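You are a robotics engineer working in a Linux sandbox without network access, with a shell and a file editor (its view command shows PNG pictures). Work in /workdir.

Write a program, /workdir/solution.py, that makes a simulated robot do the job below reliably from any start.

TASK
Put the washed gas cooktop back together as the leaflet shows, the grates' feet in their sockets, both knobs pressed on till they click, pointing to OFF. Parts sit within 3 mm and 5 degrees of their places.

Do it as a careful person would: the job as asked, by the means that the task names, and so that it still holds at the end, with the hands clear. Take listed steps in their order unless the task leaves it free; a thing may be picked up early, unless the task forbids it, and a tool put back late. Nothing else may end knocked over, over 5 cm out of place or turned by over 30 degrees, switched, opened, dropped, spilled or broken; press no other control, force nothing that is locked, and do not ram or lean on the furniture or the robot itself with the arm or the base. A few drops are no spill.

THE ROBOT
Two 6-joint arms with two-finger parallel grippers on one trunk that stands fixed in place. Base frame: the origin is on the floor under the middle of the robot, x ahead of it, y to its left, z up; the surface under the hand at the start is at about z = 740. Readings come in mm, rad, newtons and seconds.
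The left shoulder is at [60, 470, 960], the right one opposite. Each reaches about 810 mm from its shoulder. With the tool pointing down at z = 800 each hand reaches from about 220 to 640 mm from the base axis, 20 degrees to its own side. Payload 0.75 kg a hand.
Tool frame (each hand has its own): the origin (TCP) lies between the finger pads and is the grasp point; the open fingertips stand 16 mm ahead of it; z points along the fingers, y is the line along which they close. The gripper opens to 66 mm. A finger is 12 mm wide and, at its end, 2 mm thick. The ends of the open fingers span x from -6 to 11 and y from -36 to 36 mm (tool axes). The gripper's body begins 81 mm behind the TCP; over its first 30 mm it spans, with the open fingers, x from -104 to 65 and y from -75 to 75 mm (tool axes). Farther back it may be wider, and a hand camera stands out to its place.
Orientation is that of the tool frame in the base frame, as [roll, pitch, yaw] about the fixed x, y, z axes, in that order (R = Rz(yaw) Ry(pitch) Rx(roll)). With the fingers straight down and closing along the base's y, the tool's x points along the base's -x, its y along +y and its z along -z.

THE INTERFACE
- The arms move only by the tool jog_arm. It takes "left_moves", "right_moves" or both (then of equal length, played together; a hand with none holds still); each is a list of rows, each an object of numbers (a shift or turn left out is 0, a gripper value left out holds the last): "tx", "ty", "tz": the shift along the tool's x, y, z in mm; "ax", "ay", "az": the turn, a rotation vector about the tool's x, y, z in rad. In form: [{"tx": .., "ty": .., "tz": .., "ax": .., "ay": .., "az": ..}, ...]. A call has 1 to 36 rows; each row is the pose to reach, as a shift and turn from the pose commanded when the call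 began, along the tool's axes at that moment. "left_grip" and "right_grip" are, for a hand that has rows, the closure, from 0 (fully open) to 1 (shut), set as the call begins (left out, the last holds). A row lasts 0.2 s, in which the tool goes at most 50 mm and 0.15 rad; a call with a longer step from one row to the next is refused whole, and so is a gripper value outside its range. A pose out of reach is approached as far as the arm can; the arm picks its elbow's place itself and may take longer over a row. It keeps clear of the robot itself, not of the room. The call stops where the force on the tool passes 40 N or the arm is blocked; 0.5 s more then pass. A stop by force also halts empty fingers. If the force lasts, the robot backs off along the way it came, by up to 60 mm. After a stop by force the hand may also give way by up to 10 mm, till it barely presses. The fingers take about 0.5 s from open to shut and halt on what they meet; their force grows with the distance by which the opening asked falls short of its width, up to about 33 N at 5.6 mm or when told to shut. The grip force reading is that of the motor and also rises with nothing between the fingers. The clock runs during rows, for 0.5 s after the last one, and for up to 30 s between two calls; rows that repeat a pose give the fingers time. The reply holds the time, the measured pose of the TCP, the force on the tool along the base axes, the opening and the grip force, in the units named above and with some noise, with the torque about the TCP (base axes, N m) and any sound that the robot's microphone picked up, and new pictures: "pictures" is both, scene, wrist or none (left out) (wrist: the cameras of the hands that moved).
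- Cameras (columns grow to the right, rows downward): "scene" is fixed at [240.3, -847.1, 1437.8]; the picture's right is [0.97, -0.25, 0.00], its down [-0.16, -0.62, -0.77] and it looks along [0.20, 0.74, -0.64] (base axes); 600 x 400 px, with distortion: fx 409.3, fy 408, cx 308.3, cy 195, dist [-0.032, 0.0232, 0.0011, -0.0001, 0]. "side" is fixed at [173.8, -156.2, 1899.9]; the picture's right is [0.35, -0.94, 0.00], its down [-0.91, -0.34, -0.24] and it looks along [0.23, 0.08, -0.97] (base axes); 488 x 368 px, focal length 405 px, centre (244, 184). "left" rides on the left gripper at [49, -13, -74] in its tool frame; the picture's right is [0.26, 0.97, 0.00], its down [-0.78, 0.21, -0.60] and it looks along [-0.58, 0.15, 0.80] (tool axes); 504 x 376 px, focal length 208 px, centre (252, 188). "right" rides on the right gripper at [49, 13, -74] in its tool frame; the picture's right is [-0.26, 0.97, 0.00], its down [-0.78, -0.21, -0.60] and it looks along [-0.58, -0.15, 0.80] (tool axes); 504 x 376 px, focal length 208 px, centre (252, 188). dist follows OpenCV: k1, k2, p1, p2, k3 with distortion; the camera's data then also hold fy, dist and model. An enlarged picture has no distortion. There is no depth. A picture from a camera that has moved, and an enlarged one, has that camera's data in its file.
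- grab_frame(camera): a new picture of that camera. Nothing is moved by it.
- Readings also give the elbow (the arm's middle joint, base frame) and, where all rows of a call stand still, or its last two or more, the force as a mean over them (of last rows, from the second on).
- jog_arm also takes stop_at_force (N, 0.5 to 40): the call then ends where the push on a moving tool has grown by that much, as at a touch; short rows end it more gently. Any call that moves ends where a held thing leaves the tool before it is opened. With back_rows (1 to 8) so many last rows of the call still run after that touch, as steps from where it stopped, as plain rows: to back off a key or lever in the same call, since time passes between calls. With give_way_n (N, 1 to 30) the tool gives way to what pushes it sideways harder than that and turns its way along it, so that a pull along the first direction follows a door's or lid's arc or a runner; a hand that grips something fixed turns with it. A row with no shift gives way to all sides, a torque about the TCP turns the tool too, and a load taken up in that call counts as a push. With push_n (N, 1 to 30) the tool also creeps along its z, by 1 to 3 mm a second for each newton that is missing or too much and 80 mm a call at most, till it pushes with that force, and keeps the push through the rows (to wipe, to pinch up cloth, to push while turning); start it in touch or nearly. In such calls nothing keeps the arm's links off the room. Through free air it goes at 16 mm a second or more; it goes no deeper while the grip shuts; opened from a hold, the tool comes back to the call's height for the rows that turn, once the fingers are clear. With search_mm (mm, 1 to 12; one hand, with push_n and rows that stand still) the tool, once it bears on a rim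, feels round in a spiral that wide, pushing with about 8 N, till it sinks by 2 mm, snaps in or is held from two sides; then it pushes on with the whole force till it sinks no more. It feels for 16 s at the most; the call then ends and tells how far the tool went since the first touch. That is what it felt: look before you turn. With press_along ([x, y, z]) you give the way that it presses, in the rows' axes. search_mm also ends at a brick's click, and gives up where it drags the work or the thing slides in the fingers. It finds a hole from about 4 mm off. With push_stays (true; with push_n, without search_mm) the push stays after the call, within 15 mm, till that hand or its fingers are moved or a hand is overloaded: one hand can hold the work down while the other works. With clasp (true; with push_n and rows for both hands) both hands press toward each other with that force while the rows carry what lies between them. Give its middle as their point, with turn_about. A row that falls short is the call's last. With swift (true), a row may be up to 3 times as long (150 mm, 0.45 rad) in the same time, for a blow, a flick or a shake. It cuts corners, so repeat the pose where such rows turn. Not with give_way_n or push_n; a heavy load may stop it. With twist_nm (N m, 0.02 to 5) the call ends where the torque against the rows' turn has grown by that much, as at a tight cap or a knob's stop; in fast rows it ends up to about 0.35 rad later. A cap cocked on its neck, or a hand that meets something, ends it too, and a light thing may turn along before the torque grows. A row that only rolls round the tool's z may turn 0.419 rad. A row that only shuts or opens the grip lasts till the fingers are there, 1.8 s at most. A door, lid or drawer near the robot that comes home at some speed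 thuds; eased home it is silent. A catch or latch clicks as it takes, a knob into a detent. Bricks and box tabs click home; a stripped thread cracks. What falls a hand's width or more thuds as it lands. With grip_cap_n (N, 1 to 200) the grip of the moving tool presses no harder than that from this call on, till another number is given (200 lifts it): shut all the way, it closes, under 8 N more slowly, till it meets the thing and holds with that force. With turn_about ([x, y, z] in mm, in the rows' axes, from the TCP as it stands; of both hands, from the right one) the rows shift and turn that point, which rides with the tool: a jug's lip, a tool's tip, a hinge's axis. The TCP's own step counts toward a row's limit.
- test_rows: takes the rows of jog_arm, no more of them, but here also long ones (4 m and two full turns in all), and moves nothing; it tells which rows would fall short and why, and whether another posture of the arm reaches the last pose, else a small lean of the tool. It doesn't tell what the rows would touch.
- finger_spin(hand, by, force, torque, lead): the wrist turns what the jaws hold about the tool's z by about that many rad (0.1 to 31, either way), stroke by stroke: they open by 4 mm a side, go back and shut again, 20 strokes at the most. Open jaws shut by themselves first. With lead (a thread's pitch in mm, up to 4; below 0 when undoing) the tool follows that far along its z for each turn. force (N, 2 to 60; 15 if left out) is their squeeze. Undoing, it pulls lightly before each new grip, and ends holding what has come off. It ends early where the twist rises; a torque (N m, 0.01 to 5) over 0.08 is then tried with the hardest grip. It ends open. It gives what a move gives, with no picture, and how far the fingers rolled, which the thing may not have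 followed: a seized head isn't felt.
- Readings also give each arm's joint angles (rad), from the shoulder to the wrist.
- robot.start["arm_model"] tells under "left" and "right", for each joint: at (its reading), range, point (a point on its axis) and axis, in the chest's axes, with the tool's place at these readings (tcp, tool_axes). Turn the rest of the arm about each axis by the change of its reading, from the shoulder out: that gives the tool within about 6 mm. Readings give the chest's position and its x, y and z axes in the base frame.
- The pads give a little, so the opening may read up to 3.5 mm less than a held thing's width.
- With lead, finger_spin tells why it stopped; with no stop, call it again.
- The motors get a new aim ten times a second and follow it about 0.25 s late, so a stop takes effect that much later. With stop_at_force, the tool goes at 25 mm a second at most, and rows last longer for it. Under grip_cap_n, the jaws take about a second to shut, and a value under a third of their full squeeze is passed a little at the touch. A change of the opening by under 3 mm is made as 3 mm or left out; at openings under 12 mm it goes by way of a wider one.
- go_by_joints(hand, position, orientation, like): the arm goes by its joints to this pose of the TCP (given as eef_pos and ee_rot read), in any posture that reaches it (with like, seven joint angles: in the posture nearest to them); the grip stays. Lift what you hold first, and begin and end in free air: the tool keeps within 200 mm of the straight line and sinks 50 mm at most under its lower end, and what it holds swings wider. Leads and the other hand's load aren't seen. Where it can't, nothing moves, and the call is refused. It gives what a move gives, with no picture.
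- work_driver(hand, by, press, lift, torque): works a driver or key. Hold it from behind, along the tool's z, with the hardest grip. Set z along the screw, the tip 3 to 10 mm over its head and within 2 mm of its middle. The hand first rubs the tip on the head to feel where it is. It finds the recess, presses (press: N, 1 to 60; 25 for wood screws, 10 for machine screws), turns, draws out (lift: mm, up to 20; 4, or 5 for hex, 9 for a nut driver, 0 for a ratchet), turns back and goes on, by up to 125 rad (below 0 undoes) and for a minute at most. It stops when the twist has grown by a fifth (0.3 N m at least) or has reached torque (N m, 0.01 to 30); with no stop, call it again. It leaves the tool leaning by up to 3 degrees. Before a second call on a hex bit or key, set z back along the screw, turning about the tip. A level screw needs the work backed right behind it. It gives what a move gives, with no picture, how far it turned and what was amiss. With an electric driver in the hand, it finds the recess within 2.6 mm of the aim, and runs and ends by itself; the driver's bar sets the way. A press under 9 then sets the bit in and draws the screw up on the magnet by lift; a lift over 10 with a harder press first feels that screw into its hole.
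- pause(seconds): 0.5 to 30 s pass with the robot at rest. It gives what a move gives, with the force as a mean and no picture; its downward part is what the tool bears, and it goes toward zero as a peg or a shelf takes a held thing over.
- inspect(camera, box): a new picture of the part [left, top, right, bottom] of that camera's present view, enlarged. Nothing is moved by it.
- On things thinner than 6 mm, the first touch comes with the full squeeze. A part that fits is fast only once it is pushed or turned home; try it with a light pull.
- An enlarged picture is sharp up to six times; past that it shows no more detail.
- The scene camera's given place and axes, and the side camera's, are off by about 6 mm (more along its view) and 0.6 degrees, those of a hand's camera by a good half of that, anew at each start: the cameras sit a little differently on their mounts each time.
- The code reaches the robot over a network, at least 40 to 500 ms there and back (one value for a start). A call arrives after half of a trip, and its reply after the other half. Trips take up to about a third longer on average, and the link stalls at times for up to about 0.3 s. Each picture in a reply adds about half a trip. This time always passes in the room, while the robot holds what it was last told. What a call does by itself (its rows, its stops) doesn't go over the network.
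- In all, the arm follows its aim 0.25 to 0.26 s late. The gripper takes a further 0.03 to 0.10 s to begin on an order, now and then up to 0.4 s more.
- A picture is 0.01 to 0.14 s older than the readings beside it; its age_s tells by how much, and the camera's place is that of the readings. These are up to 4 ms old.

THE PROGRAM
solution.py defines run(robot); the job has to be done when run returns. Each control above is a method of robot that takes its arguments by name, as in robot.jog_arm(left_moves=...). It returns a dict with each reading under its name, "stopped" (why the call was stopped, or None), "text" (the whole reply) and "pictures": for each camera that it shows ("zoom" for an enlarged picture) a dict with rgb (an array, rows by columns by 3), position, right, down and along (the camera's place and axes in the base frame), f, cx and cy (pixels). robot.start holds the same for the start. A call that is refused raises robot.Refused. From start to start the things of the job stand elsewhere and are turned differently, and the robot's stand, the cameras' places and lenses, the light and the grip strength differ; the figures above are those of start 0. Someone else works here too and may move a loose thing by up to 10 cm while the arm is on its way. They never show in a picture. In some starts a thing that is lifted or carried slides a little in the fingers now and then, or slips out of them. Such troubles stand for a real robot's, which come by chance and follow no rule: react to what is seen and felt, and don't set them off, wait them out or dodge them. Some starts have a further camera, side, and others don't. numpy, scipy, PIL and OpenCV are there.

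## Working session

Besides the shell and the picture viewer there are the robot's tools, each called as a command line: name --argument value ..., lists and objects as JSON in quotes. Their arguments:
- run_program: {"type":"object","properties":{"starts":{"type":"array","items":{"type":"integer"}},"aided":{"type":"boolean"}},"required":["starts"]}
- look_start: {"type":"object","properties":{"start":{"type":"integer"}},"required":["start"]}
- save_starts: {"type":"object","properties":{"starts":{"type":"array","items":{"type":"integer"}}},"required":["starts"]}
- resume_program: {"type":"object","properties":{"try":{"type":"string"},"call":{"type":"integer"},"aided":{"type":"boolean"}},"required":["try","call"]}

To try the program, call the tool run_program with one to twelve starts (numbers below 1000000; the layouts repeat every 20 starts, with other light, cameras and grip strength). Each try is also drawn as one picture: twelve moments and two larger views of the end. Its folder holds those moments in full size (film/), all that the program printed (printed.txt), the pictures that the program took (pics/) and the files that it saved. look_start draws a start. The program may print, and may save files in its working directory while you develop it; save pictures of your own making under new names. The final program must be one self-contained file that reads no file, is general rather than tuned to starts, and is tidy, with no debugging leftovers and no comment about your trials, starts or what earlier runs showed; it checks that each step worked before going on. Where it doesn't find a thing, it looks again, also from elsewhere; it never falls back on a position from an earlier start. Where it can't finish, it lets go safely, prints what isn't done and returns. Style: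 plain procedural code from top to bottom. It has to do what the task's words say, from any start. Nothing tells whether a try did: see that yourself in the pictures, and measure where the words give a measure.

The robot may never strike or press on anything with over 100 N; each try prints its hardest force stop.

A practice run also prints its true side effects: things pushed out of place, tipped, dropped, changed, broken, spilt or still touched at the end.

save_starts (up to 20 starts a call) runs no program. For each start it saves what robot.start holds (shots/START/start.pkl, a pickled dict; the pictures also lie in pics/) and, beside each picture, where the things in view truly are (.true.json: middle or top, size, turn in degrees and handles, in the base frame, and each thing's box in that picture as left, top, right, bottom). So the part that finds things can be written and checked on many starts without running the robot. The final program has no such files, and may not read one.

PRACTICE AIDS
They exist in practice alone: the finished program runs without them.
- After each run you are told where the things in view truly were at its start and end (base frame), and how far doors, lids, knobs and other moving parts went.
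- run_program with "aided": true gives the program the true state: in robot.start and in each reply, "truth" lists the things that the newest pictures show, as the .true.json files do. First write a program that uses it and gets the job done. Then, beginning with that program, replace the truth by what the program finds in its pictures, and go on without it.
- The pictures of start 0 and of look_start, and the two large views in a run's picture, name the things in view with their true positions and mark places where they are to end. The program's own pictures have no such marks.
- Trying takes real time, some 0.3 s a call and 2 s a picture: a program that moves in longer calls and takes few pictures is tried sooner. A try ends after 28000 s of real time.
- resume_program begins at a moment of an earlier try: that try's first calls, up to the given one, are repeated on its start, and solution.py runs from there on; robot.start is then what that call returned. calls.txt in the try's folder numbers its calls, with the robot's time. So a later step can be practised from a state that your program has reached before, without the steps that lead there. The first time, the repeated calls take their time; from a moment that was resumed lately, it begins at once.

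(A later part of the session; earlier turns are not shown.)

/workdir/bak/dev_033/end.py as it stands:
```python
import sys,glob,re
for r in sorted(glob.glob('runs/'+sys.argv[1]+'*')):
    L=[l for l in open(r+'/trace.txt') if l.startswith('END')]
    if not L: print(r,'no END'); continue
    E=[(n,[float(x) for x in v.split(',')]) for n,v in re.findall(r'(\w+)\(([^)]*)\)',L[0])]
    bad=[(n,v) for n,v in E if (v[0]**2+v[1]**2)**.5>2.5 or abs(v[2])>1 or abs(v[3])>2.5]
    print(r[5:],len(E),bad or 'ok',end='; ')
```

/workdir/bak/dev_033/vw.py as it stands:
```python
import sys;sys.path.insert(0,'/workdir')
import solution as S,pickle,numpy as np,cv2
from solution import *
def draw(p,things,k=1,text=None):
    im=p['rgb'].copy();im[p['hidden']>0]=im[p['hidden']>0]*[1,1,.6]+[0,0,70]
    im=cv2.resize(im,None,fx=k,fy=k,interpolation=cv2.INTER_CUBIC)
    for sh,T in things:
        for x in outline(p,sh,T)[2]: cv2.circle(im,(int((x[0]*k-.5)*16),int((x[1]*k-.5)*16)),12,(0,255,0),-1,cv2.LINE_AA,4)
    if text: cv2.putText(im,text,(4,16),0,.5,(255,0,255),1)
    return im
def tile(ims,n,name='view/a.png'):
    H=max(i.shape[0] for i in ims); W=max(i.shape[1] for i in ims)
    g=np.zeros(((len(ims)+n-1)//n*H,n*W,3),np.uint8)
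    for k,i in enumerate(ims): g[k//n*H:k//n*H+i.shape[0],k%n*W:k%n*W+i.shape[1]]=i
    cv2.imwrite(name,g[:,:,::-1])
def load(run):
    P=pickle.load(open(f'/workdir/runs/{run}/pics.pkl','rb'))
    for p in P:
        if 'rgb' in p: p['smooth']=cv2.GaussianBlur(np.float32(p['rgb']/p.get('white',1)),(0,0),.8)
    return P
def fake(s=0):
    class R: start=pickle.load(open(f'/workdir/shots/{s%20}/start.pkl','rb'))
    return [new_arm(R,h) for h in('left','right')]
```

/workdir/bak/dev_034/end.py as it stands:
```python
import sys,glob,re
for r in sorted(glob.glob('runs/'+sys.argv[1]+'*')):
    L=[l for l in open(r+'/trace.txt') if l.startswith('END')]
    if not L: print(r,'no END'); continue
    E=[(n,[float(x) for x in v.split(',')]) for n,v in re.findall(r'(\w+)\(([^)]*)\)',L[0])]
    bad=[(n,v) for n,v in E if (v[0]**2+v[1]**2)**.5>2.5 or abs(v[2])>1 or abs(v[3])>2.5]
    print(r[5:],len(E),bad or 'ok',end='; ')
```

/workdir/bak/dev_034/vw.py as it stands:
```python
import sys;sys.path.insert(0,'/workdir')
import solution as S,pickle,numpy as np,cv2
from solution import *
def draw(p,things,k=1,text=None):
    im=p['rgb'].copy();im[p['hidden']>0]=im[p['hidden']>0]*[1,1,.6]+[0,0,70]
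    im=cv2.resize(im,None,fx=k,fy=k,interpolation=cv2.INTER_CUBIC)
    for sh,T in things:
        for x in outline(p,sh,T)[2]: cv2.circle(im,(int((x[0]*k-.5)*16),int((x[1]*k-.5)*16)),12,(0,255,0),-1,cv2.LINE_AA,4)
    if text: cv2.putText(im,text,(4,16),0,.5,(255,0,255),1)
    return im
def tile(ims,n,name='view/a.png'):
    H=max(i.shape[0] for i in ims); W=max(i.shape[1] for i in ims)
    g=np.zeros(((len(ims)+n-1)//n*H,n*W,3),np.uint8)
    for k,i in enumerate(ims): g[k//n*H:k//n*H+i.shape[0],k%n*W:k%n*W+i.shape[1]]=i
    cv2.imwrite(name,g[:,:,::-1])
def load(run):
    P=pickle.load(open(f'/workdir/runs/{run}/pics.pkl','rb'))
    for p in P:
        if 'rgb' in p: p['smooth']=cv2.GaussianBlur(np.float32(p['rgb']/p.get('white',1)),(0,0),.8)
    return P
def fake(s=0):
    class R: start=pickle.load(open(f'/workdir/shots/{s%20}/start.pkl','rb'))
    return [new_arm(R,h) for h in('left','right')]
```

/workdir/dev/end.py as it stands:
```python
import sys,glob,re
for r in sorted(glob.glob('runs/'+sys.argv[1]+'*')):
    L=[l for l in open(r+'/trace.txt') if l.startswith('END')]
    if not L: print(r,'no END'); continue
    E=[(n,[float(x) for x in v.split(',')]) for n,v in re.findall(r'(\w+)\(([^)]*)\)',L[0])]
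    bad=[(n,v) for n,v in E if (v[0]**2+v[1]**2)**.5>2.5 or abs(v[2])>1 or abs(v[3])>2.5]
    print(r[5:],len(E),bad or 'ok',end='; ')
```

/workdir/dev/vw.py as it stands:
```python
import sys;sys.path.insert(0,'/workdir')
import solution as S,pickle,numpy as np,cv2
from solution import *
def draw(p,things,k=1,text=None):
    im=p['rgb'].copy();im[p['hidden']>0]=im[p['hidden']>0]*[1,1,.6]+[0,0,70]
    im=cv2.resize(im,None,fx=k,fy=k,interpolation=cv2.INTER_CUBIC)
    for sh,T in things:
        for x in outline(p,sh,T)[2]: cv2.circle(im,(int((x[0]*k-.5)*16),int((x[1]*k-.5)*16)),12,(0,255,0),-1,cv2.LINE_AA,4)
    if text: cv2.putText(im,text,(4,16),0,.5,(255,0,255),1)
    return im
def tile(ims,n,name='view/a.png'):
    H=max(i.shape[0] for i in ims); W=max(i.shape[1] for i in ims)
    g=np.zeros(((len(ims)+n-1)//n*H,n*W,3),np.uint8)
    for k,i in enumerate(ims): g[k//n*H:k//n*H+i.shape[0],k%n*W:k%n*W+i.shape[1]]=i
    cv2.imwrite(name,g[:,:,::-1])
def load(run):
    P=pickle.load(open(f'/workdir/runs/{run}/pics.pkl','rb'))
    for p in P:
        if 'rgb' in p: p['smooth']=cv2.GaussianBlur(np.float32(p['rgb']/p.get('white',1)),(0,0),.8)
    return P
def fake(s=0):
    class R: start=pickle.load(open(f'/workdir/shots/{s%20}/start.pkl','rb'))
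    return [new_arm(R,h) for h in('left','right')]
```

run_program --starts '[66,82,83,84,85,86,87,88,89,90,91,92]' --aided true

```text
start 66: the program ran to its end; ended at 1224 s after 502 calls; force stops 0; side effects: none; picture: runs/036_start66/film.png
truly, at the start (base frame, mm): gas cooktop middle [547.0, 150.0, 782.0], turned -90.0 degrees; drip bowl middle [440.0, 441.0, 750.0], turned 84.0 degrees; large burner head middle [426.0, -104.0, 753.0], turned -109.0 degrees; large burner cap middle [358.0, 178.0, 747.0], turned -100.0 degrees; pan grate middle [688.0, 480.0, 768.0], turned 2.0 degrees; drip bowl middle [436.0, -231.0, 750.0], turned 90.0 degrees; small burner head middle [349.0, 314.0, 753.0], turned -17.0 degrees; small burner cap middle [338.0, 58.0, 747.0], turned -12.0 degrees; pan grate middle [640.0, -220.0, 768.0], turned 75.0 degrees; burner knob middle [349.0, 571.0, 753.0], turned 24.0 degrees; burner knob middle [425.0, -392.0, 753.0], turned -156.0 degrees
truly, at the end (base frame, mm): gas cooktop middle [547.0, 150.0, 782.0], turned -90.0 degrees; drip bowl middle [564.0, 249.0, 812.0], turned 107.0 degrees; large burner head middle [566.0, 250.0, 825.0], turned -113.0 degrees; large burner cap middle [565.0, 250.0, 839.0], turned -114.0 degrees; pan grate middle [566.0, 250.0, 830.0], turned 0.0 degrees; drip bowl middle [565.0, 50.0, 812.0], turned -170.0 degrees; small burner head middle [565.0, 51.0, 825.0], turned -91.0 degrees; small burner cap middle [565.0, 51.0, 839.0], turned -44.0 degrees; pan grate middle [565.0, 51.0, 830.0], turned 90.0 degrees; burner knob middle [438.0, 250.0, 817.0], turned -90.0 degrees; burner knob middle [438.0, 50.0, 817.0], turned -89.0 degrees
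The cooktop is put together.

start 82: the program ran to its end; ended at 1132 s after 422 calls; force stops 0; side effects: none; picture: runs/036_start82/film.png
truly, at the start (base frame, mm): gas cooktop middle [541.0, -60.0, 782.0], turned -93.0 degrees; drip bowl middle [375.0, 264.0, 750.0], turned -72.0 degrees; large burner head middle [328.0, -175.0, 753.0], turned -83.0 degrees; large burner cap middle [293.0, 33.0, 747.0], turned -103.0 degrees; pan grate middle [595.0, 303.0, 768.0], turned -69.0 degrees; drip bowl middle [334.0, -366.0, 750.0], turned -105.0 degrees; small burner head middle [317.0, 136.0, 753.0], turned -17.0 degrees; small burner cap middle [333.0, -94.0, 747.0], turned 111.0 degrees; pan grate middle [579.0, -451.0, 768.0], turned 68.0 degrees; burner knob middle [379.0, 490.0, 753.0], turned 91.0 degrees; burner knob middle [406.0, -527.0, 753.0], turned -43.0 degrees
truly, at the end (base frame, mm): gas cooktop middle [541.0, -60.0, 782.0], turned -93.0 degrees; drip bowl middle [565.0, 37.0, 812.0], turned 6.0 degrees; large burner head middle [565.0, 38.0, 825.0], turned -23.0 degrees; large burner cap middle [565.0, 39.0, 839.0], turned -35.0 degrees; pan grate middle [566.0, 39.0, 830.0], turned -94.0 degrees; drip bowl middle [554.0, -161.0, 812.0], turned -19.0 degrees; small burner head middle [554.0, -162.0, 825.0], turned -78.0 degrees; small burner cap middle [554.0, -161.0, 839.0], turned 107.0 degrees; pan grate middle [553.0, -162.0, 830.0], turned 87.0 degrees; burner knob middle [438.0, 46.0, 817.0], turned -94.0 degrees; burner knob middle [426.0, -153.0, 817.0], turned -93.0 degrees
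The cooktop is put together.

start 83: the program ran to its end; ended at 1141 s after 482 calls; force stops 0; side effects: none; picture: runs/036_start83/film.png
truly, at the start (base frame, mm): gas cooktop middle [563.0, 23.0, 782.0], turned -91.0 degrees; drip bowl middle [387.0, 384.0, 750.0], turned -77.0 degrees; large burner head middle [374.0, -143.0, 753.0], turned -95.0 degrees; large burner cap middle [360.0, 83.0, 747.0], turned -95.0 degrees; pan grate middle [644.0, 404.0, 768.0], turned -125.0 degrees; drip bowl middle [435.0, -268.0, 750.0], turned -176.0 degrees; small burner head middle [381.0, 224.0, 753.0], turned 3.0 degrees; small burner cap middle [339.0, -48.0, 747.0], turned -69.0 degrees; pan grate middle [646.0, -324.0, 768.0], turned 121.0 degrees; burner knob middle [490.0, 530.0, 753.0], turned 43.0 degrees; burner knob middle [384.0, -472.0, 753.0], turned -79.0 degrees
truly, at the end (base frame, mm): gas cooktop middle [563.0, 23.0, 782.0], turned -91.0 degrees; drip bowl middle [583.0, 124.0, 812.0], turned 168.0 degrees; large burner head middle [583.0, 122.0, 825.0], turned -156.0 degrees; large burner cap middle [583.0, 122.0, 839.0], turned -110.0 degrees; pan grate middle [583.0, 123.0, 830.0], turned 179.0 degrees; drip bowl middle [580.0, -78.0, 812.0], turned 112.0 degrees; small burner head middle [579.0, -78.0, 825.0], turned 43.0 degrees; small burner cap middle [579.0, -78.0, 839.0], turned -43.0 degrees; pan grate middle [580.0, -77.0, 830.0], turned 179.0 degrees; burner knob middle [456.0, 125.0, 817.0], turned -91.0 degrees; burner knob middle [452.0, -75.0, 817.0], turned -91.0 degrees
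Trying again: the large burner head is not where it was.
The cooktop is put together.

start 84: the program ran to its end; ended at 1176 s after 430 calls; force stops 0; side effects: none; picture: runs/036_start84/film.png
truly, at the start (base frame, mm): gas cooktop middle [533.0, 70.0, 782.0], turned -91.0 degrees; drip bowl middle [338.0, 355.0, 750.0], turned -90.0 degrees; large burner head middle [318.0, -101.0, 753.0], turned -95.0 degrees; large burner cap middle [280.0, 146.0, 747.0], turned 171.0 degrees; pan grate middle [520.0, 370.0, 768.0], turned -90.0 degrees; drip bowl middle [324.0, -283.0, 750.0], turned -100.0 degrees; small burner head middle [334.0, 467.0, 753.0], turned -119.0 degrees; small burner cap middle [310.0, -17.0, 747.0], turned 1.0 degrees; pan grate middle [574.0, -291.0, 768.0], turned -32.0 degrees; burner knob middle [559.0, 513.0, 753.0], turned -93.0 degrees; burner knob middle [311.0, -459.0, 753.0], turned -65.0 degrees
truly, at the end (base frame, mm): gas cooktop middle [533.0, 70.0, 782.0], turned -91.0 degrees; drip bowl middle [552.0, 170.0, 812.0], turned -20.0 degrees; large burner head middle [552.0, 169.0, 825.0], turned -53.0 degrees; large burner cap middle [553.0, 169.0, 839.0], turned -113.0 degrees; pan grate middle [554.0, 169.0, 830.0], turned -91.0 degrees; drip bowl middle [550.0, -30.0, 812.0], turned 178.0 degrees; small burner head middle [549.0, -30.0, 825.0], turned 161.0 degrees; small burner cap middle [549.0, -30.0, 839.0], turned -49.0 degrees; pan grate middle [549.0, -31.0, 830.0], turned -1.0 degrees; burner knob middle [426.0, 172.0, 817.0], turned -91.0 degrees; burner knob middle [422.0, -28.0, 817.0], turned -91.0 degrees
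The cooktop is put together.

start 85: the program ran to its end; ended at 1316 s after 541 calls; force stops 0; side effects: none; picture: runs/036_start85/film.png
truly, at the start (base frame, mm): gas cooktop middle [586.0, -101.0, 782.0], turned -90.0 degrees; drip bowl middle [413.0, 269.0, 750.0], turned 21.0 degrees; large burner head middle [369.0, -278.0, 753.0], turned 139.0 degrees; large burner cap middle [334.0, -43.0, 747.0], turned 78.0 degrees; pan grate middle [631.0, 352.0, 768.0], turned 9.0 degrees; drip bowl middle [388.0, -452.0, 750.0], turned -82.0 degrees; small burner head middle [321.0, 38.0, 753.0], turned 9.0 degrees; small burner cap middle [339.0, -181.0, 747.0], turned -87.0 degrees; pan grate middle [679.0, -488.0, 768.0], turned -158.0 degrees; burner knob middle [558.0, 179.0, 753.0], turned -44.0 degrees; burner knob middle [510.0, -650.0, 753.0], turned -119.0 degrees
truly, at the end (base frame, mm): gas cooktop middle [586.0, -101.0, 782.0], turned -90.0 degrees; drip bowl middle [604.0, 0.0, 812.0], turned -48.0 degrees; large burner head middle [603.0, -2.0, 825.0], turned -116.0 degrees; large burner cap middle [604.0, -2.0, 839.0], turned 152.0 degrees; pan grate middle [605.0, -1.0, 830.0], turned 1.0 degrees; drip bowl middle [604.0, -203.0, 812.0], turned -154.0 degrees; small burner head middle [605.0, -202.0, 825.0], turned -39.0 degrees; small burner cap middle [606.0, -201.0, 839.0], turned -147.0 degrees; pan grate middle [605.0, -202.0, 830.0], turned -89.0 degrees; burner knob middle [477.0, -2.0, 817.0], turned -90.0 degrees; burner knob middle [478.0, -202.0, 817.0], turned -90.0 degrees
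Trying again: the drip bowl is not where it was.
Trying again: the large burner head has slipped out of the fingers.
The cooktop is put together.

start 86: the program ran to its end; ended at 1541 s after 587 calls; force stops 0; side effects: none; picture: runs/036_start86/film.png
truly, at the start (base frame, mm): gas cooktop middle [547.0, 150.0, 782.0], turned -90.0 degrees; drip bowl middle [440.0, 441.0, 750.0], turned 84.0 degrees; large burner head middle [426.0, -104.0, 753.0], turned -109.0 degrees; large burner cap middle [358.0, 178.0, 747.0], turned -100.0 degrees; pan grate middle [688.0, 479.0, 768.0], turned 2.0 degrees; drip bowl middle [436.0, -231.0, 750.0], turned 90.0 degrees; small burner head middle [349.0, 313.0, 753.0], turned -17.0 degrees; small burner cap middle [338.0, 58.0, 747.0], turned -12.0 degrees; pan grate middle [640.0, -220.0, 768.0], turned 74.0 degrees; burner knob middle [350.0, 571.0, 753.0], turned 24.0 degrees; burner knob middle [425.0, -392.0, 753.0], turned -156.0 degrees
truly, at the end (base frame, mm): gas cooktop middle [547.0, 150.0, 782.0], turned -90.0 degrees; drip bowl middle [565.0, 249.0, 812.0], turned 109.0 degrees; large burner head middle [566.0, 250.0, 825.0], turned -121.0 degrees; large burner cap middle [566.0, 250.0, 839.0], turned -113.0 degrees; pan grate middle [565.0, 249.0, 830.0], turned 0.0 degrees; drip bowl middle [565.0, 51.0, 812.0], turned 26.0 degrees; small burner head middle [565.0, 50.0, 825.0], turned -90.0 degrees; small burner cap middle [565.0, 50.0, 839.0], turned -62.0 degrees; pan grate middle [566.0, 50.0, 830.0], turned 90.0 degrees; burner knob middle [438.0, 250.0, 817.0], turned -90.0 degrees; burner knob middle [438.0, 50.0, 817.0], turned -90.0 degrees
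Trying again: the small burner cap has turned too far in the fingers.
The cooktop is put together.

start 87: the program ran to its end; ended at 1248 s after 509 calls; force stops 0; side effects: none; picture: runs/036_start87/film.png
truly, at the start (base frame, mm): gas cooktop middle [575.0, -49.0, 782.0], turned -83.0 degrees; drip bowl middle [393.0, 269.0, 750.0], turned -99.0 degrees; large burner head middle [313.0, -186.0, 753.0], turned -39.0 degrees; large burner cap middle [361.0, 15.0, 747.0], turned -79.0 degrees; pan grate middle [526.0, 448.0, 768.0], turned -83.0 degrees; drip bowl middle [416.0, -400.0, 750.0], turned 71.0 degrees; small burner head middle [361.0, 112.0, 753.0], turned 140.0 degrees; small burner cap middle [339.0, -59.0, 747.0], turned -84.0 degrees; pan grate middle [680.0, -377.0, 768.0], turned -102.0 degrees; burner knob middle [323.0, 412.0, 753.0], turned -29.0 degrees; burner knob middle [491.0, -556.0, 753.0], turned 6.0 degrees
truly, at the end (base frame, mm): gas cooktop middle [575.0, -49.0, 782.0], turned -83.0 degrees; drip bowl middle [581.0, 53.0, 812.0], turned -38.0 degrees; large burner head middle [581.0, 53.0, 825.0], turned 11.0 degrees; large burner cap middle [581.0, 53.0, 839.0], turned -102.0 degrees; pan grate middle [581.0, 53.0, 830.0], turned -173.0 degrees; drip bowl middle [606.0, -146.0, 812.0], turned -175.0 degrees; small burner head middle [605.0, -146.0, 825.0], turned 117.0 degrees; small burner cap middle [605.0, -146.0, 839.0], turned -64.0 degrees; pan grate middle [604.0, -145.0, 830.0], turned -83.0 degrees; burner knob middle [455.0, 37.0, 817.0], turned -83.0 degrees; burner knob middle [479.0, -161.0, 817.0], turned -83.0 degrees
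The cooktop is put together.

start 88: the program ran to its end; ended at 1163 s after 484 calls; force stops 0; side effects: none; picture: runs/036_start88/film.png
truly, at the start (base frame, mm): gas cooktop middle [507.0, 17.0, 782.0], turned -87.0 degrees; drip bowl middle [319.0, 316.0, 750.0], turned -81.0 degrees; large burner head middle [294.0, -122.0, 753.0], turned -80.0 degrees; large burner cap middle [290.0, 42.0, 747.0], turned -52.0 degrees; pan grate middle [577.0, 395.0, 768.0], turned -92.0 degrees; drip bowl middle [344.0, -368.0, 750.0], turned 23.0 degrees; small burner head middle [392.0, 447.0, 753.0], turned 104.0 degrees; small burner cap middle [303.0, -238.0, 747.0], turned -77.0 degrees; pan grate middle [672.0, -365.0, 768.0], turned -176.0 degrees; burner knob middle [322.0, 474.0, 753.0], turned -156.0 degrees; burner knob middle [317.0, -524.0, 753.0], turned 104.0 degrees
truly, at the end (base frame, mm): gas cooktop middle [507.0, 17.0, 782.0], turned -87.0 degrees; drip bowl middle [520.0, 117.0, 812.0], turned -53.0 degrees; large burner head middle [520.0, 118.0, 825.0], turned -49.0 degrees; large burner cap middle [519.0, 118.0, 839.0], turned -12.0 degrees; pan grate middle [519.0, 117.0, 830.0], turned -87.0 degrees; drip bowl middle [531.0, -83.0, 812.0], turned -49.0 degrees; small burner head middle [531.0, -82.0, 825.0], turned -11.0 degrees; small burner cap middle [531.0, -82.0, 839.0], turned -145.0 degrees; pan grate middle [531.0, -82.0, 830.0], turned -177.0 degrees; burner knob middle [393.0, 110.0, 817.0], turned -87.0 degrees; burner knob middle [404.0, -89.0, 817.0], turned -86.0 degrees
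Trying again: the drip bowl is not where it was.
The cooktop is put together.

start 89: the program ran to its end; ended at 1342 s after 536 calls; force stops 0; side effects: none; picture: runs/036_start89/film.png
truly, at the start (base frame, mm): gas cooktop middle [569.0, 17.0, 782.0], turned -88.0 degrees; drip bowl middle [391.0, 311.0, 750.0], turned -94.0 degrees; large burner head middle [370.0, -160.0, 753.0], turned 27.0 degrees; large burner cap middle [344.0, 88.0, 747.0], turned -93.0 degrees; pan grate middle [630.0, 419.0, 768.0], turned 123.0 degrees; drip bowl middle [382.0, -306.0, 750.0], turned -103.0 degrees; small burner head middle [436.0, 429.0, 753.0], turned 22.0 degrees; small burner cap middle [374.0, -42.0, 747.0], turned 16.0 degrees; pan grate middle [595.0, -319.0, 768.0], turned -66.0 degrees; burner knob middle [364.0, 490.0, 753.0], turned 88.0 degrees; burner knob middle [354.0, -470.0, 753.0], turned -25.0 degrees
truly, at the end (base frame, mm): gas cooktop middle [569.0, 17.0, 782.0], turned -88.0 degrees; drip bowl middle [584.0, 118.0, 812.0], turned -16.0 degrees; large burner head middle [583.0, 119.0, 825.0], turned 76.0 degrees; large burner cap middle [583.0, 119.0, 839.0], turned -29.0 degrees; pan grate middle [582.0, 118.0, 830.0], turned 92.0 degrees; drip bowl middle [591.0, -82.0, 812.0], turned -5.0 degrees; small burner head middle [591.0, -82.0, 825.0], turned 16.0 degrees; small burner cap middle [591.0, -82.0, 839.0], turned 37.0 degrees; pan grate middle [590.0, -82.0, 830.0], turned -88.0 degrees; burner knob middle [456.0, 113.0, 817.0], turned -87.0 degrees; burner knob middle [464.0, -87.0, 817.0], turned -87.0 degrees
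The cooktop is put together.

start 90: the program ran to its end; ended at 1620 s after 583 calls; force stops 0; side effects: none; picture: runs/036_start90/film.png
truly, at the start (base frame, mm): gas cooktop middle [547.0, -46.0, 782.0], turned -87.0 degrees; drip bowl middle [367.0, 253.0, 750.0], turned -91.0 degrees; large burner head middle [402.0, -391.0, 753.0], turned -151.0 degrees; large burner cap middle [342.0, -263.0, 747.0], turned 120.0 degrees; pan grate middle [749.0, 288.0, 768.0], turned -92.0 degrees; drip bowl middle [397.0, -595.0, 750.0], turned -23.0 degrees; small burner head middle [305.0, 99.0, 753.0], turned -55.0 degrees; small burner cap middle [335.0, -56.0, 747.0], turned -179.0 degrees; pan grate middle [657.0, -467.0, 768.0], turned 35.0 degrees; burner knob middle [326.0, 409.0, 753.0], turned 138.0 degrees; burner knob middle [607.0, -299.0, 753.0], turned -126.0 degrees
truly, at the end (base frame, mm): gas cooktop middle [547.0, -46.0, 782.0], turned -87.0 degrees; drip bowl middle [561.0, 54.0, 812.0], turned -9.0 degrees; large burner head middle [561.0, 54.0, 825.0], turned -69.0 degrees; large burner cap middle [561.0, 54.0, 839.0], turned 135.0 degrees; pan grate middle [560.0, 54.0, 830.0], turned -87.0 degrees; drip bowl middle [571.0, -146.0, 812.0], turned -50.0 degrees; small burner head middle [571.0, -145.0, 825.0], turned -86.0 degrees; small burner cap middle [570.0, -145.0, 839.0], turned 124.0 degrees; pan grate middle [570.0, -145.0, 830.0], turned 93.0 degrees; burner knob middle [433.0, 48.0, 817.0], turned -87.0 degrees; burner knob middle [443.0, -152.0, 817.0], turned -87.0 degrees
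The cooktop is put together.

start 91: the program ran to its end; ended at 1145 s after 469 calls; force stops 0; side effects: none; picture: runs/036_start91/film.png
truly, at the start (base frame, mm): gas cooktop middle [537.0, -8.0, 782.0], turned -99.0 degrees; drip bowl middle [323.0, 292.0, 750.0], turned -90.0 degrees; large burner head middle [317.0, -180.0, 753.0], turned -111.0 degrees; large burner cap middle [313.0, 80.0, 747.0], turned 1.0 degrees; pan grate middle [552.0, 351.0, 768.0], turned 35.0 degrees; drip bowl middle [363.0, -348.0, 750.0], turned -72.0 degrees; small burner head middle [299.0, 179.0, 753.0], turned 15.0 degrees; small burner cap middle [292.0, 9.0, 747.0], turned 175.0 degrees; pan grate middle [627.0, -381.0, 768.0], turned 110.0 degrees; burner knob middle [287.0, 505.0, 753.0], turned -13.0 degrees; burner knob middle [407.0, -471.0, 753.0], turned 101.0 degrees
truly, at the end (base frame, mm): gas cooktop middle [537.0, -8.0, 782.0], turned -99.0 degrees; drip bowl middle [571.0, 89.0, 812.0], turned -4.0 degrees; large burner head middle [571.0, 88.0, 825.0], turned -59.0 degrees; large burner cap middle [571.0, 88.0, 839.0], turned 65.0 degrees; pan grate middle [570.0, 87.0, 830.0], turned 81.0 degrees; drip bowl middle [539.0, -109.0, 812.0], turned -144.0 degrees; small burner head middle [540.0, -110.0, 825.0], turned -54.0 degrees; small burner cap middle [541.0, -109.0, 839.0], turned 136.0 degrees; pan grate middle [540.0, -109.0, 830.0], turned 172.0 degrees; burner knob middle [445.0, 107.0, 817.0], turned -99.0 degrees; burner knob middle [414.0, -91.0, 817.0], turned -98.0 degrees
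The cooktop is put together.

start 92: the program ran to its end; ended at 1026 s after 569 calls; force stops 0; side effects: none; picture: runs/036_start92/film.png
truly, at the start (base frame, mm): gas cooktop middle [514.0, 2.0, 782.0], turned -87.0 degrees; drip bowl middle [348.0, 335.0, 750.0], turned 89.0 degrees; large burner head middle [297.0, -171.0, 753.0], turned -87.0 degrees; large burner cap middle [298.0, 88.0, 747.0], turned -72.0 degrees; pan grate middle [569.0, 425.0, 768.0], turned 112.0 degrees; drip bowl middle [363.0, -357.0, 750.0], turned 176.0 degrees; small burner head middle [282.0, 469.0, 753.0], turned -75.0 degrees; small burner cap middle [295.0, 8.0, 747.0], turned 9.0 degrees; pan grate middle [557.0, -332.0, 768.0], turned -102.0 degrees; burner knob middle [373.0, 455.0, 753.0], turned 8.0 degrees; burner knob middle [393.0, -478.0, 753.0], turned 83.0 degrees
truly, at the end (base frame, mm): gas cooktop middle [514.0, 2.0, 782.0], turned -87.0 degrees; drip bowl middle [527.0, 104.0, 812.0], turned 166.0 degrees; large burner head middle [526.0, 103.0, 825.0], turned -74.0 degrees; large burner cap middle [298.0, 88.0, 747.0], turned -72.0 degrees; pan grate middle [569.0, 425.0, 768.0], turned 112.0 degrees; drip bowl middle [537.0, -97.0, 812.0], turned -63.0 degrees; small burner head middle [271.0, 464.0, 755.0], turned -72.0 degrees; small burner cap middle [295.0, 8.0, 747.0], turned 9.0 degrees; pan grate middle [557.0, -332.0, 768.0], turned -102.0 degrees; burner knob middle [373.0, 455.0, 753.0], turned 8.0 degrees; burner knob middle [393.0, -478.0, 753.0], turned 83.0 degrees
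Trying again: the small burner head has slipped out of the fingers.
Trying again: the fingers do not get round the small burner head.
Trying again: the fingers do not get round the small burner head.
Trying again: the fingers do not get round the small burner head.
Trying again: the fingers do not get round the small burner head.
Trying again: the fingers do not get round the small burner head.
Trying again: the fingers do not get round the small burner head.
Trying again: the fingers do not get round the small burner head.
Trying again: the fingers do not get round the small burner head.
Trying again: the fingers do not get round the small burner head.
Trying again: the fingers do not get round the small burner head.
Trying again: the fingers do not get round the small burner head.
Trying again: the fingers do not get round the small burner head.
Trying again: the fingers do not get round the small burner head.
Giving up: the small burner head could not be put in its place.
Not done: small burner head (right), large burner cap (left), small burner cap (right), pan grate (left), pan grate (right), burner knob (left), burner knob (right).
```

```bash
cd /workdir && python3 dev/end.py 036 | cut -c1-600; echo; python3 dev/st.py 036 | cut -c1-220; grep -v seen runs/036_start92/trace.txt | awk '/slipped/{f=1} f' | head -24 | cut -c1-150
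```

```text
036_start66 10 ok; 036_start82 10 ok; 036_start83 10 ok; 036_start84 10 ok; 036_start85 10 ok; 036_start86 10 ok; 036_start87 10 ok; 036_start88 10 ok; 036_start89 10 ok; 036_start90 10 ok; 036_start91 10 ok; 036_start92 10 [('capL', [2.8, -229.2, -92.0, -0.0]), ('grateL', [-319.5, 59.1, -62.0, 19.0]), ('headL', [-374.1, -236.5, -70.0, -0.0]), ('capL', [82.5, -236.4, -92.0, -0.0]), ('grateR', [235.8, 7.5, -62.0, -15.0]), ('knobL', [-359.8, -8.1, -64.0, 95.0]), ('knobR', [373.0, -37.0, -64.0, 170.0])]; 

82 drip bowl l l c3 l22 seat t142 top 0.00
82 drip bowl r r c0 l2 seat t236 top 0.69
83 drip bowl r r c1 l18 seat t208 top 0.00
83 large burner head l r c10 l6 set down t286 look [0.99, 0.12] TROUBLE the large burner head is not where it was 297.0
84 drip bowl r r c3 l18 seat t244 top 0.00
85 drip bowl l l c9 l38 seat t138 look [0.9, 0.14] TROUBLE the drip bowl is not where it was 155.0
85 large burner head l r c12 l42 seat t394 ! 427 [] stopped in row 6 (right hand): the held thing left the tool;  TROUBLE the large burner head has slipped out of the fingers 427.4
85 pan grate r r c1 l14 seat t946 top 0.69
85 burner knob l l c15 l14 set down t1014 top 0.00
86 small burner cap r l c3 l26 seat t671 tries 3 held 0.50 TROUBLE the small burner cap has turned too far in the fingers 824.0
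86 pan grate r r c11 l46 seat t1107 tries 3
88 drip bowl l l c0 l2 seat t133 look [0.83, 0.04] TROUBLE the drip bowl is not where it was 145.1
89 drip bowl l l c1 l10 seat t125 held 0.51
89 large burner head l l c1 l26 seat t388 tries 2
89 pan grate l l c1 l18 seat t843 tries 2 held 0.48
90 drip bowl l l c2 l18 seat t155 top 0.00
90 burner knob r r c15 l22 set down t1386 top 0.00
91 large burner head l l c1 l26 seat t397 grip [1.3, -0.8, 2.5, 56.6]
92 small burner head r l c12 l2 set down t434 ! 471 [] stopped in row 7 (left hand): the held thing left the tool; t TROUBLE the small burner head has slipped out of the fingers 471.2
92 small burner head r l c16 l34 set down t495 TROUBLE the fingers do not get round the small burner head 534.0
92 small burner head r l c15 l26 set down t540 TROUBLE the fingers do not get round the small burner head 575.0
92 small burner head r l c30 l42 set down t581 TROUBLE the fingers do not get round the small burner head 609.8
92 small burner head r l c14 l26 set down t616 TROUBLE the fingers do not get round the small burner head 651.1
92 small burner head r l c17 l26 set down t657 TROUBLE the fingers do not get round the small burner head 691.7
92 small burner head r l c35 l42 set down t698 TROUBLE the fingers do not get round the small burner head 726.9
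92 small burner head r l c14 l26 set down t733 TROUBLE the fingers do not get round the small burner head 768.5
92 small burner head r l c19 l26 set down t775 TROUBLE the fingers do not get round the small burner head 809.4
92 small burner head r l c22 l26 set down t816 TROUBLE the fingers do not get round the small burner head 850.4
92 small burner head r l c23 l30 set down t857 TROUBLE the fingers do not get round the small burner head 892.3
92 small burner head r l c18 l26 set down t898 TROUBLE the fingers do not get round the small burner head 932.2
92 small burner head r l c29 l42 set down t938 TROUBLE the fingers do not get round the small burner head 967.5
92 small burner head r l c14 l26 set down t974 TROUBLE the fingers do not get round the small burner head 1009.1
TROUBLE the small burner head has slipped out of the fingers 471.2
  anchor False [ 2.   7.4 -5.3  0.2 -0.2  5.1]
    lying small burner head [100. 100. 100.] [278.3 468.4 742.5] 42.13 ['brass', 'brass', 'brass']
small burner head right left 16.5 34.0 (0, 0, 44) set down t 494.8
    look 1.0 [-0.9 -0.9 -1.6] [0.5 0.2 0.5]
    look 1.0 [0.1 0.1 0.6] [0.  0.  0.1]
    look 1.0 [-0.2  0.1  0. ] [0.2 0.1 0.2]
TROUBLE the fingers do not get round the small burner head 534.0
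small burner head right left 15.14 26.0 (0, 0, 44) set down t 540.3
  anchor False [  9.4 -13.  -18.2 -13.   11.9   8.8]
    look 1.0 [ 0.5  0.2 -0.5] [-0.1 -0.  -0.1]
    look 1.0 [ 0.3 -0.1 -0.1] [-0.2 -0.1 -0.2]
    look 1.0 [-0.5 -0.2 -1.6] [0.  0.4 0.2]
TROUBLE the fingers do not get round the small burner head 575.0
small burner head right left 29.57 42.0 (0, 0, 44) set down t 580.7
  anchor False [-15.  -19.1  -8.9  -3.8   9.3  -3.5]
    look 1.0 [-0.5 -0.2  1.1] [0.4 0.2 0.4]
    look 1.0 [0.1 0.  1.4] [-0.2 -0.2 -0.2]
    look 1.0 [0.1 0.  0.7] [ 0. -0.  0.]
TROUBLE the fingers do not get round the small burner head 609.8
small burner head right left 13.77 26.0 (0, 0, 44) set down t 616.1
  anchor False [ -5.3  -9.8  -7.9  11.5  10.9 -13.1]
    look 1.0 [ 0.5  0.1 -1.6] [-0.6 -0.4 -0.6]
    look 1.0 [-0.3  0.2 -0.2] [0.6 0.3 0.6]
```

View /workdir/runs/036_start92/film.png

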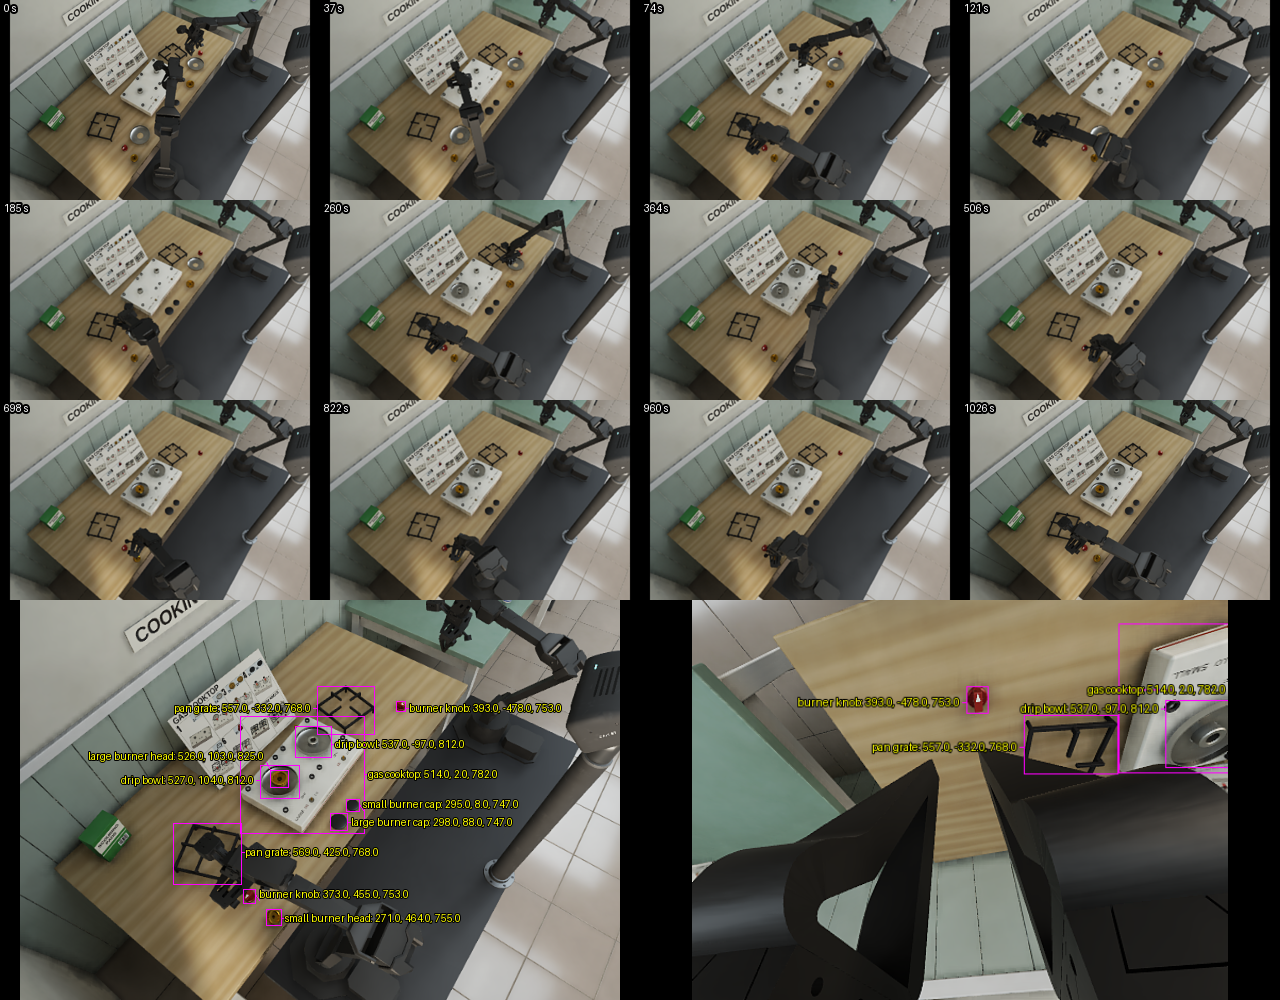

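```bash
cd /workdir && cat dev/a8.py; python3 dev/a8.py 036_start92 500 535 | cut -c1-200;  python3 dev/a8.py 036_start92 590 611 | cut -c1-200; python3 - <<'E'
import sys; sys.path.insert(0,'dev')
from vw import *
a=fake(92)[0]; print(np.degrees(a['lowest']),np.degrees(a['highest']),a['shoulder'])
E
```

```text
from vw import *
import sys
L=pickle.load(open(f'/workdir/runs/{sys.argv[1]}/log.pkl','rb'))
a,b=float(sys.argv[2]),float(sys.argv[3])
A={x['name']:x for x in fake(int(sys.argv[1].split('start')[1]))}
np.set_printoptions(precision=1,suppress=True,linewidth=220)
for l in L:
    if a<=l['t']<=b:
        arm=A[l['hand']]
        print(round(l['t'],1),l['hand'][0],'q',np.degrees(l['q']),'q-aim mrad',(1000*(l['q']-l['aim'])).round().astype(int),'tcp',forward(arm,l['q'])[0][:3,3],'F',l['force'],l['opening'],l['heard'],(l['stopped'] or '')[:50])
500.1 l q [ 21.5 -21.1 125.2  -4.6  74.7  75.9] q-aim mrad [ 4 -1  8 -3 -1  4] tcp [238.2 523.6 973.3] F [-0.9 -1.2 -1.2] 60.6 [] 
506.5 l q [-10.7  -2.2 140.3  12.9  38.2 139.6] q-aim mrad [ 1 -4  4 -1 -2  1] tcp [265.2 459.4 845.1] F [ 0.4 -0.7  3.3] 60.6 [] 
507.5 l q [-10.7  -2.2 140.3  12.8  38.2 139.7] q-aim mrad [ 2 -3  4 -2 -2  3] tcp [264.9 459.4 844.8] F [-0.8  0.8  3.3] 60.6 [] 
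509.1 l q [-11.5   5.4 141.7  17.6  30.  133.1] q-aim mrad [  5 -82 -14 -67  83  80] tcp [267.5 458.8 815.7] F [0.8 0.1 3.8] 60.6 [] 
510.2 l q [-11.4   5.4 141.7  17.5  30.  133.4] q-aim mrad [  5  -9 -10 -12  10  15] tcp [267.2 458.8 815.5] F [0.9 0.1 3.2] 60.6 [] 
511.4 l q [-11.4   5.4 141.8  17.5  30.  133.3] q-aim mrad [  5 -60 -26 -52  77  63] tcp [266.8 458.8 815.3] F [0.4 0.  3.4] 60.6 [] 
512.4 l q [-11.4   5.4 141.9  17.5  29.9 133.3] q-aim mrad [  5 -60 -26 -50  78  58] tcp [266.5 458.8 815.2] F [ 0.6 -0.2  3.2] 60.6 [] 
513.4 l q [-11.4   5.4 141.8  17.4  30.  133.5] q-aim mrad [  6 -59 -27 -53  80  62] tcp [266.4 458.8 815.1] F [0.3 0.7 2.6] 60.6 [] 
514.5 l q [-11.4   5.4 141.9  17.4  29.9 133.5] q-aim mrad [  7 -59 -26 -51  78  60] tcp [266.3 458.8 814.9] F [-0.2  1.   2.3] 60.6 [] 
515.5 l q [-11.4   5.4 141.9  17.4  29.9 133.4] q-aim mrad [  7 -60 -26 -52  79  60] tcp [266.1 458.8 814.8] F [0.6 0.2 3. ] 60.6 [] 
516.5 l q [-11.4   5.4 141.9  17.4  29.9 133.4] q-aim mrad [  7 -60 -26 -52  79  60] tcp [266.  458.8 814.7] F [-0.2  0.8  2.3] 60.6 [] 
517.5 l q [-11.5   5.5 141.9  17.6  29.9 133.3] q-aim mrad [  6 -59 -26 -49  80  59] tcp [265.9 458.8 814.6] F [0.3 0.6 3.4] 60.6 [] 
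518.5 l q [-11.5   5.5 142.   17.6  29.9 133.2] q-aim mrad [  5 -60 -26 -51  79  60] tcp [265.8 458.8 814.5] F [-0.4 -0.2  1.8] 60.6 [] 
519.5 l q [-11.5   5.4 142.   17.6  29.9 133.3] q-aim mrad [  4 -61 -26 -52  81  61] tcp [265.7 458.8 814.7] F [-0.2  0.1  2. ] 60.6 [] 
520.6 l q [-11.5   5.5 141.9  17.4  30.  133.5] q-aim mrad [  5 -59 -27 -54  81  63] tcp [265.6 458.8 814.6] F [-0.1  0.4  3.3] 60.6 [] 
521.6 l q [-11.5   5.5 141.9  17.5  30.  133.4] q-aim mrad [  6 -52 -21 -37  50  46] tcp [265.6 458.8 814.5] F [ 0.3 -0.3  1.9] 60.6 [] 
522.6 l q [-11.5   5.5 142.   17.5  30.  133.4] q-aim mrad [  8 -52 -21 -37  50  46] tcp [265.5 458.8 814.5] F [-1.   0.9  2.1] 60.6 [] 
523.6 l q [-11.5   5.5 142.   17.5  29.9 133.4] q-aim mrad [  9 -52 -21 -37  50  46] tcp [265.4 458.8 814.4] F [-1.3  0.4  2.1] 60.6 [] 
524.6 l q [-11.5   5.5 142.   17.5  29.9 133.4] q-aim mrad [ 10 -53 -21 -38  50  46] tcp [265.4 458.8 814.4] F [0.  0.5 1.2] 60.6 [] 
525.6 l q [-11.5   5.5 142.   17.5  29.9 133.4] q-aim mrad [ 11 -52 -21 -37  50  46] tcp [265.3 458.8 814.3] F [-0.8  0.7  2.8] 60.6 [] 
526.7 l q [-11.5   5.5 142.   17.5  29.9 133.4] q-aim mrad [ 11 -53 -21 -38  50  47] tcp [265.3 458.8 814.3] F [-0.5  0.7  1. ] 60.6 [] 
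527.7 l q [-11.5   5.5 142.   17.5  29.9 133.4] q-aim mrad [ 11 -53 -21 -38  50  47] tcp [265.3 458.8 814.3] F [-0.9  0.5  1.4] 60.6 [] 
528.7 l q [-11.5   5.5 142.   17.5  29.9 133.4] q-aim mrad [ 10 -10 -10 -10   9  10] tcp [265.2 458.8 814.2] F [-0.2 -0.1  1.1] 60.6 [] 
529.9 l q [-11.5   5.5 142.   17.5  29.9 133.4] q-aim mrad [ 10 -60 -25 -55  80  64] tcp [265.2 458.8 814.2] F [0.5 0.7 1.1] 60.6 [] 
531.0 l q [-11.5   5.5 142.   17.5  29.9 133.4] q-aim mrad [ 10 -60 -25 -55  80  64] tcp [265.2 458.8 814.2] F [-0.9  1.   1.3] 60.6 [] 
532.0 l q [-11.5   5.6 142.1  17.6  29.8 133.3] q-aim mrad [ 10 -59 -25 -54  78  64] tcp [265.1 458.9 813.9] F [0.3 0.7 2.7] 60.6 [] 
533.0 l q [-11.5   5.6 142.1  17.6  29.8 133.3] q-aim mrad [ 10 -60 -25 -55  80  65] tcp [265.1 458.9 813.9] F [0.4 1.3 0.9] 60.6 [] 
534.0 l q [-11.5   5.6 142.1  17.6  29.8 133.4] q-aim mrad [ 10 -60 -25 -55  80  66] tcp [265.1 458.9 813.9] F [-0.2  0.1  1.5] 60.6 [] 
590.1 l q [  0.9  -0.1 138.4  -6.9  39.4 154.3] q-aim mrad [ 0  1 -1 -2  2  2] tcp [267.8 458.  842.9] F [-0.8  0.2  1.1] 60.6 [] 
591.9 l q [  0.4  10.4 140.6  -8.2  26.6 155. ] q-aim mrad [ 0 -3 -5 -3  4  0] tcp [269.9 458.6 799.4] F [1.  0.1 3.1] 60.6 [] 
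592.9 l q [  0.4  10.4 140.7  -8.2  26.6 155.1] q-aim mrad [ 0 -3 -4 -4  4  1] tcp [269.5 458.5 799.2] F [1.2 0.7 2.4] 60.6 [] 
596.4 l q [  0.2  13.  141.6  -8.7  23.9 156.1] q-aim mrad [-4 -1 -3  1  4 -2] tcp [264.1 458.6 787.8] F [ 1.2 -1.8  2.5] 60.6 [] 
597.4 l q [  0.4  13.4 141.6  -9.   23.4 156.6] q-aim mrad [ -5 -40 -10  15  50 -14] tcp [264.3 459.  786.4] F [ 2.1 -0.7  3.6] 60.6 [] 
598.4 l q [  0.3  13.5 141.6  -8.8  23.5 156.4] q-aim mrad [ -8 -55 -16  31  63 -31] tcp [264.  459.  786.1] F [2.  0.2 4.4] 60.6 [] 
599.4 l q [  0.4  13.5 141.6  -9.   23.4 156.7] q-aim mrad [ -9 -56 -16  27  64 -25] tcp [263.8 459.  786. ] F [ 1.3 -0.1  3.2] 60.6 [] 
600.4 l q [  0.5  13.5 141.6  -9.   23.4 156.8] q-aim mrad [ -8 -56 -16  28  63 -25] tcp [263.6 459.5 785.8] F [ 0.8 -0.8  2.9] 60.6 [] 
601.5 l q [  0.5  13.5 141.7  -9.   23.3 156.8] q-aim mrad [ -8 -57 -15  28  64 -26] tcp [263.4 459.5 785.7] F [ 0.3 -0.5  3.2] 60.6 [] 
602.5 l q [  0.5  13.5 141.7  -9.   23.3 156.9] q-aim mrad [ -8 -57 -15  28  64 -26] tcp [263.2 459.5 785.6] F [ 0.3 -0.6  2.9] 60.6 [] 
603.5 l q [  0.5  13.5 141.8  -9.   23.3 156.7] q-aim mrad [ -9 -58 -14  29  64 -29] tcp [263.  459.2 785.7] F [0.2 0.2 2.9] 60.6 [] 
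604.5 l q [  0.5  13.5 141.8  -9.   23.3 156.7] q-aim mrad [ -9 -10 -10  10   9  -9] tcp [262.9 459.3 785.6] F [ 0.2 -0.7  2.3] 60.6 [] 
605.7 l q [  0.5  13.6 141.7  -9.1  23.4 156.8] q-aim mrad [ -8 -59 -18  33  82 -32] tcp [262.8 459.3 785.5] F [0.4 0.1 2.6] 60.6 [] 
606.8 l q [  0.5  13.6 141.8  -9.2  23.3 156.9] q-aim mrad [ -7 -60 -18  34  79 -33] tcp [262.7 459.3 785.4] F [0.2 0.  2.5] 60.6 [] 
607.8 l q [  0.5  13.6 141.8  -9.2  23.3 156.9] q-aim mrad [ -6 -60 -17  35  80 -34] tcp [262.6 459.3 785.4] F [-0.5 -0.2  2.4] 60.6 [] 
608.8 l q [  0.5  13.6 141.8  -8.9  23.3 156.6] q-aim mrad [ -6 -59 -18  39  81 -38] tcp [262.5 459.4 785.3] F [ 0.1 -1.3  2.7] 60.6 [] 
609.8 l q [  0.4  13.5 141.8  -8.9  23.4 156.6] q-aim mrad [ -7 -61 -17  37  81 -36] tcp [262.3 459.3 785.5] F [-0.2  0.8  2.2] 60.6 [] 
611.0 l q [  0.4  13.4 141.7  -8.8  23.4 156.4] q-aim mrad [-1  7  4  1  0 -4] tcp [263.7 459.3 786.3] F [-2.4 -0.4 -5. ] 60.6 [] 
[-173.3  -91.     6.9 -173.3 -103.3 -173.3] [173.3  79.5 165.  173.3 124.3 173.3] [ 60. 470. 960.]
```

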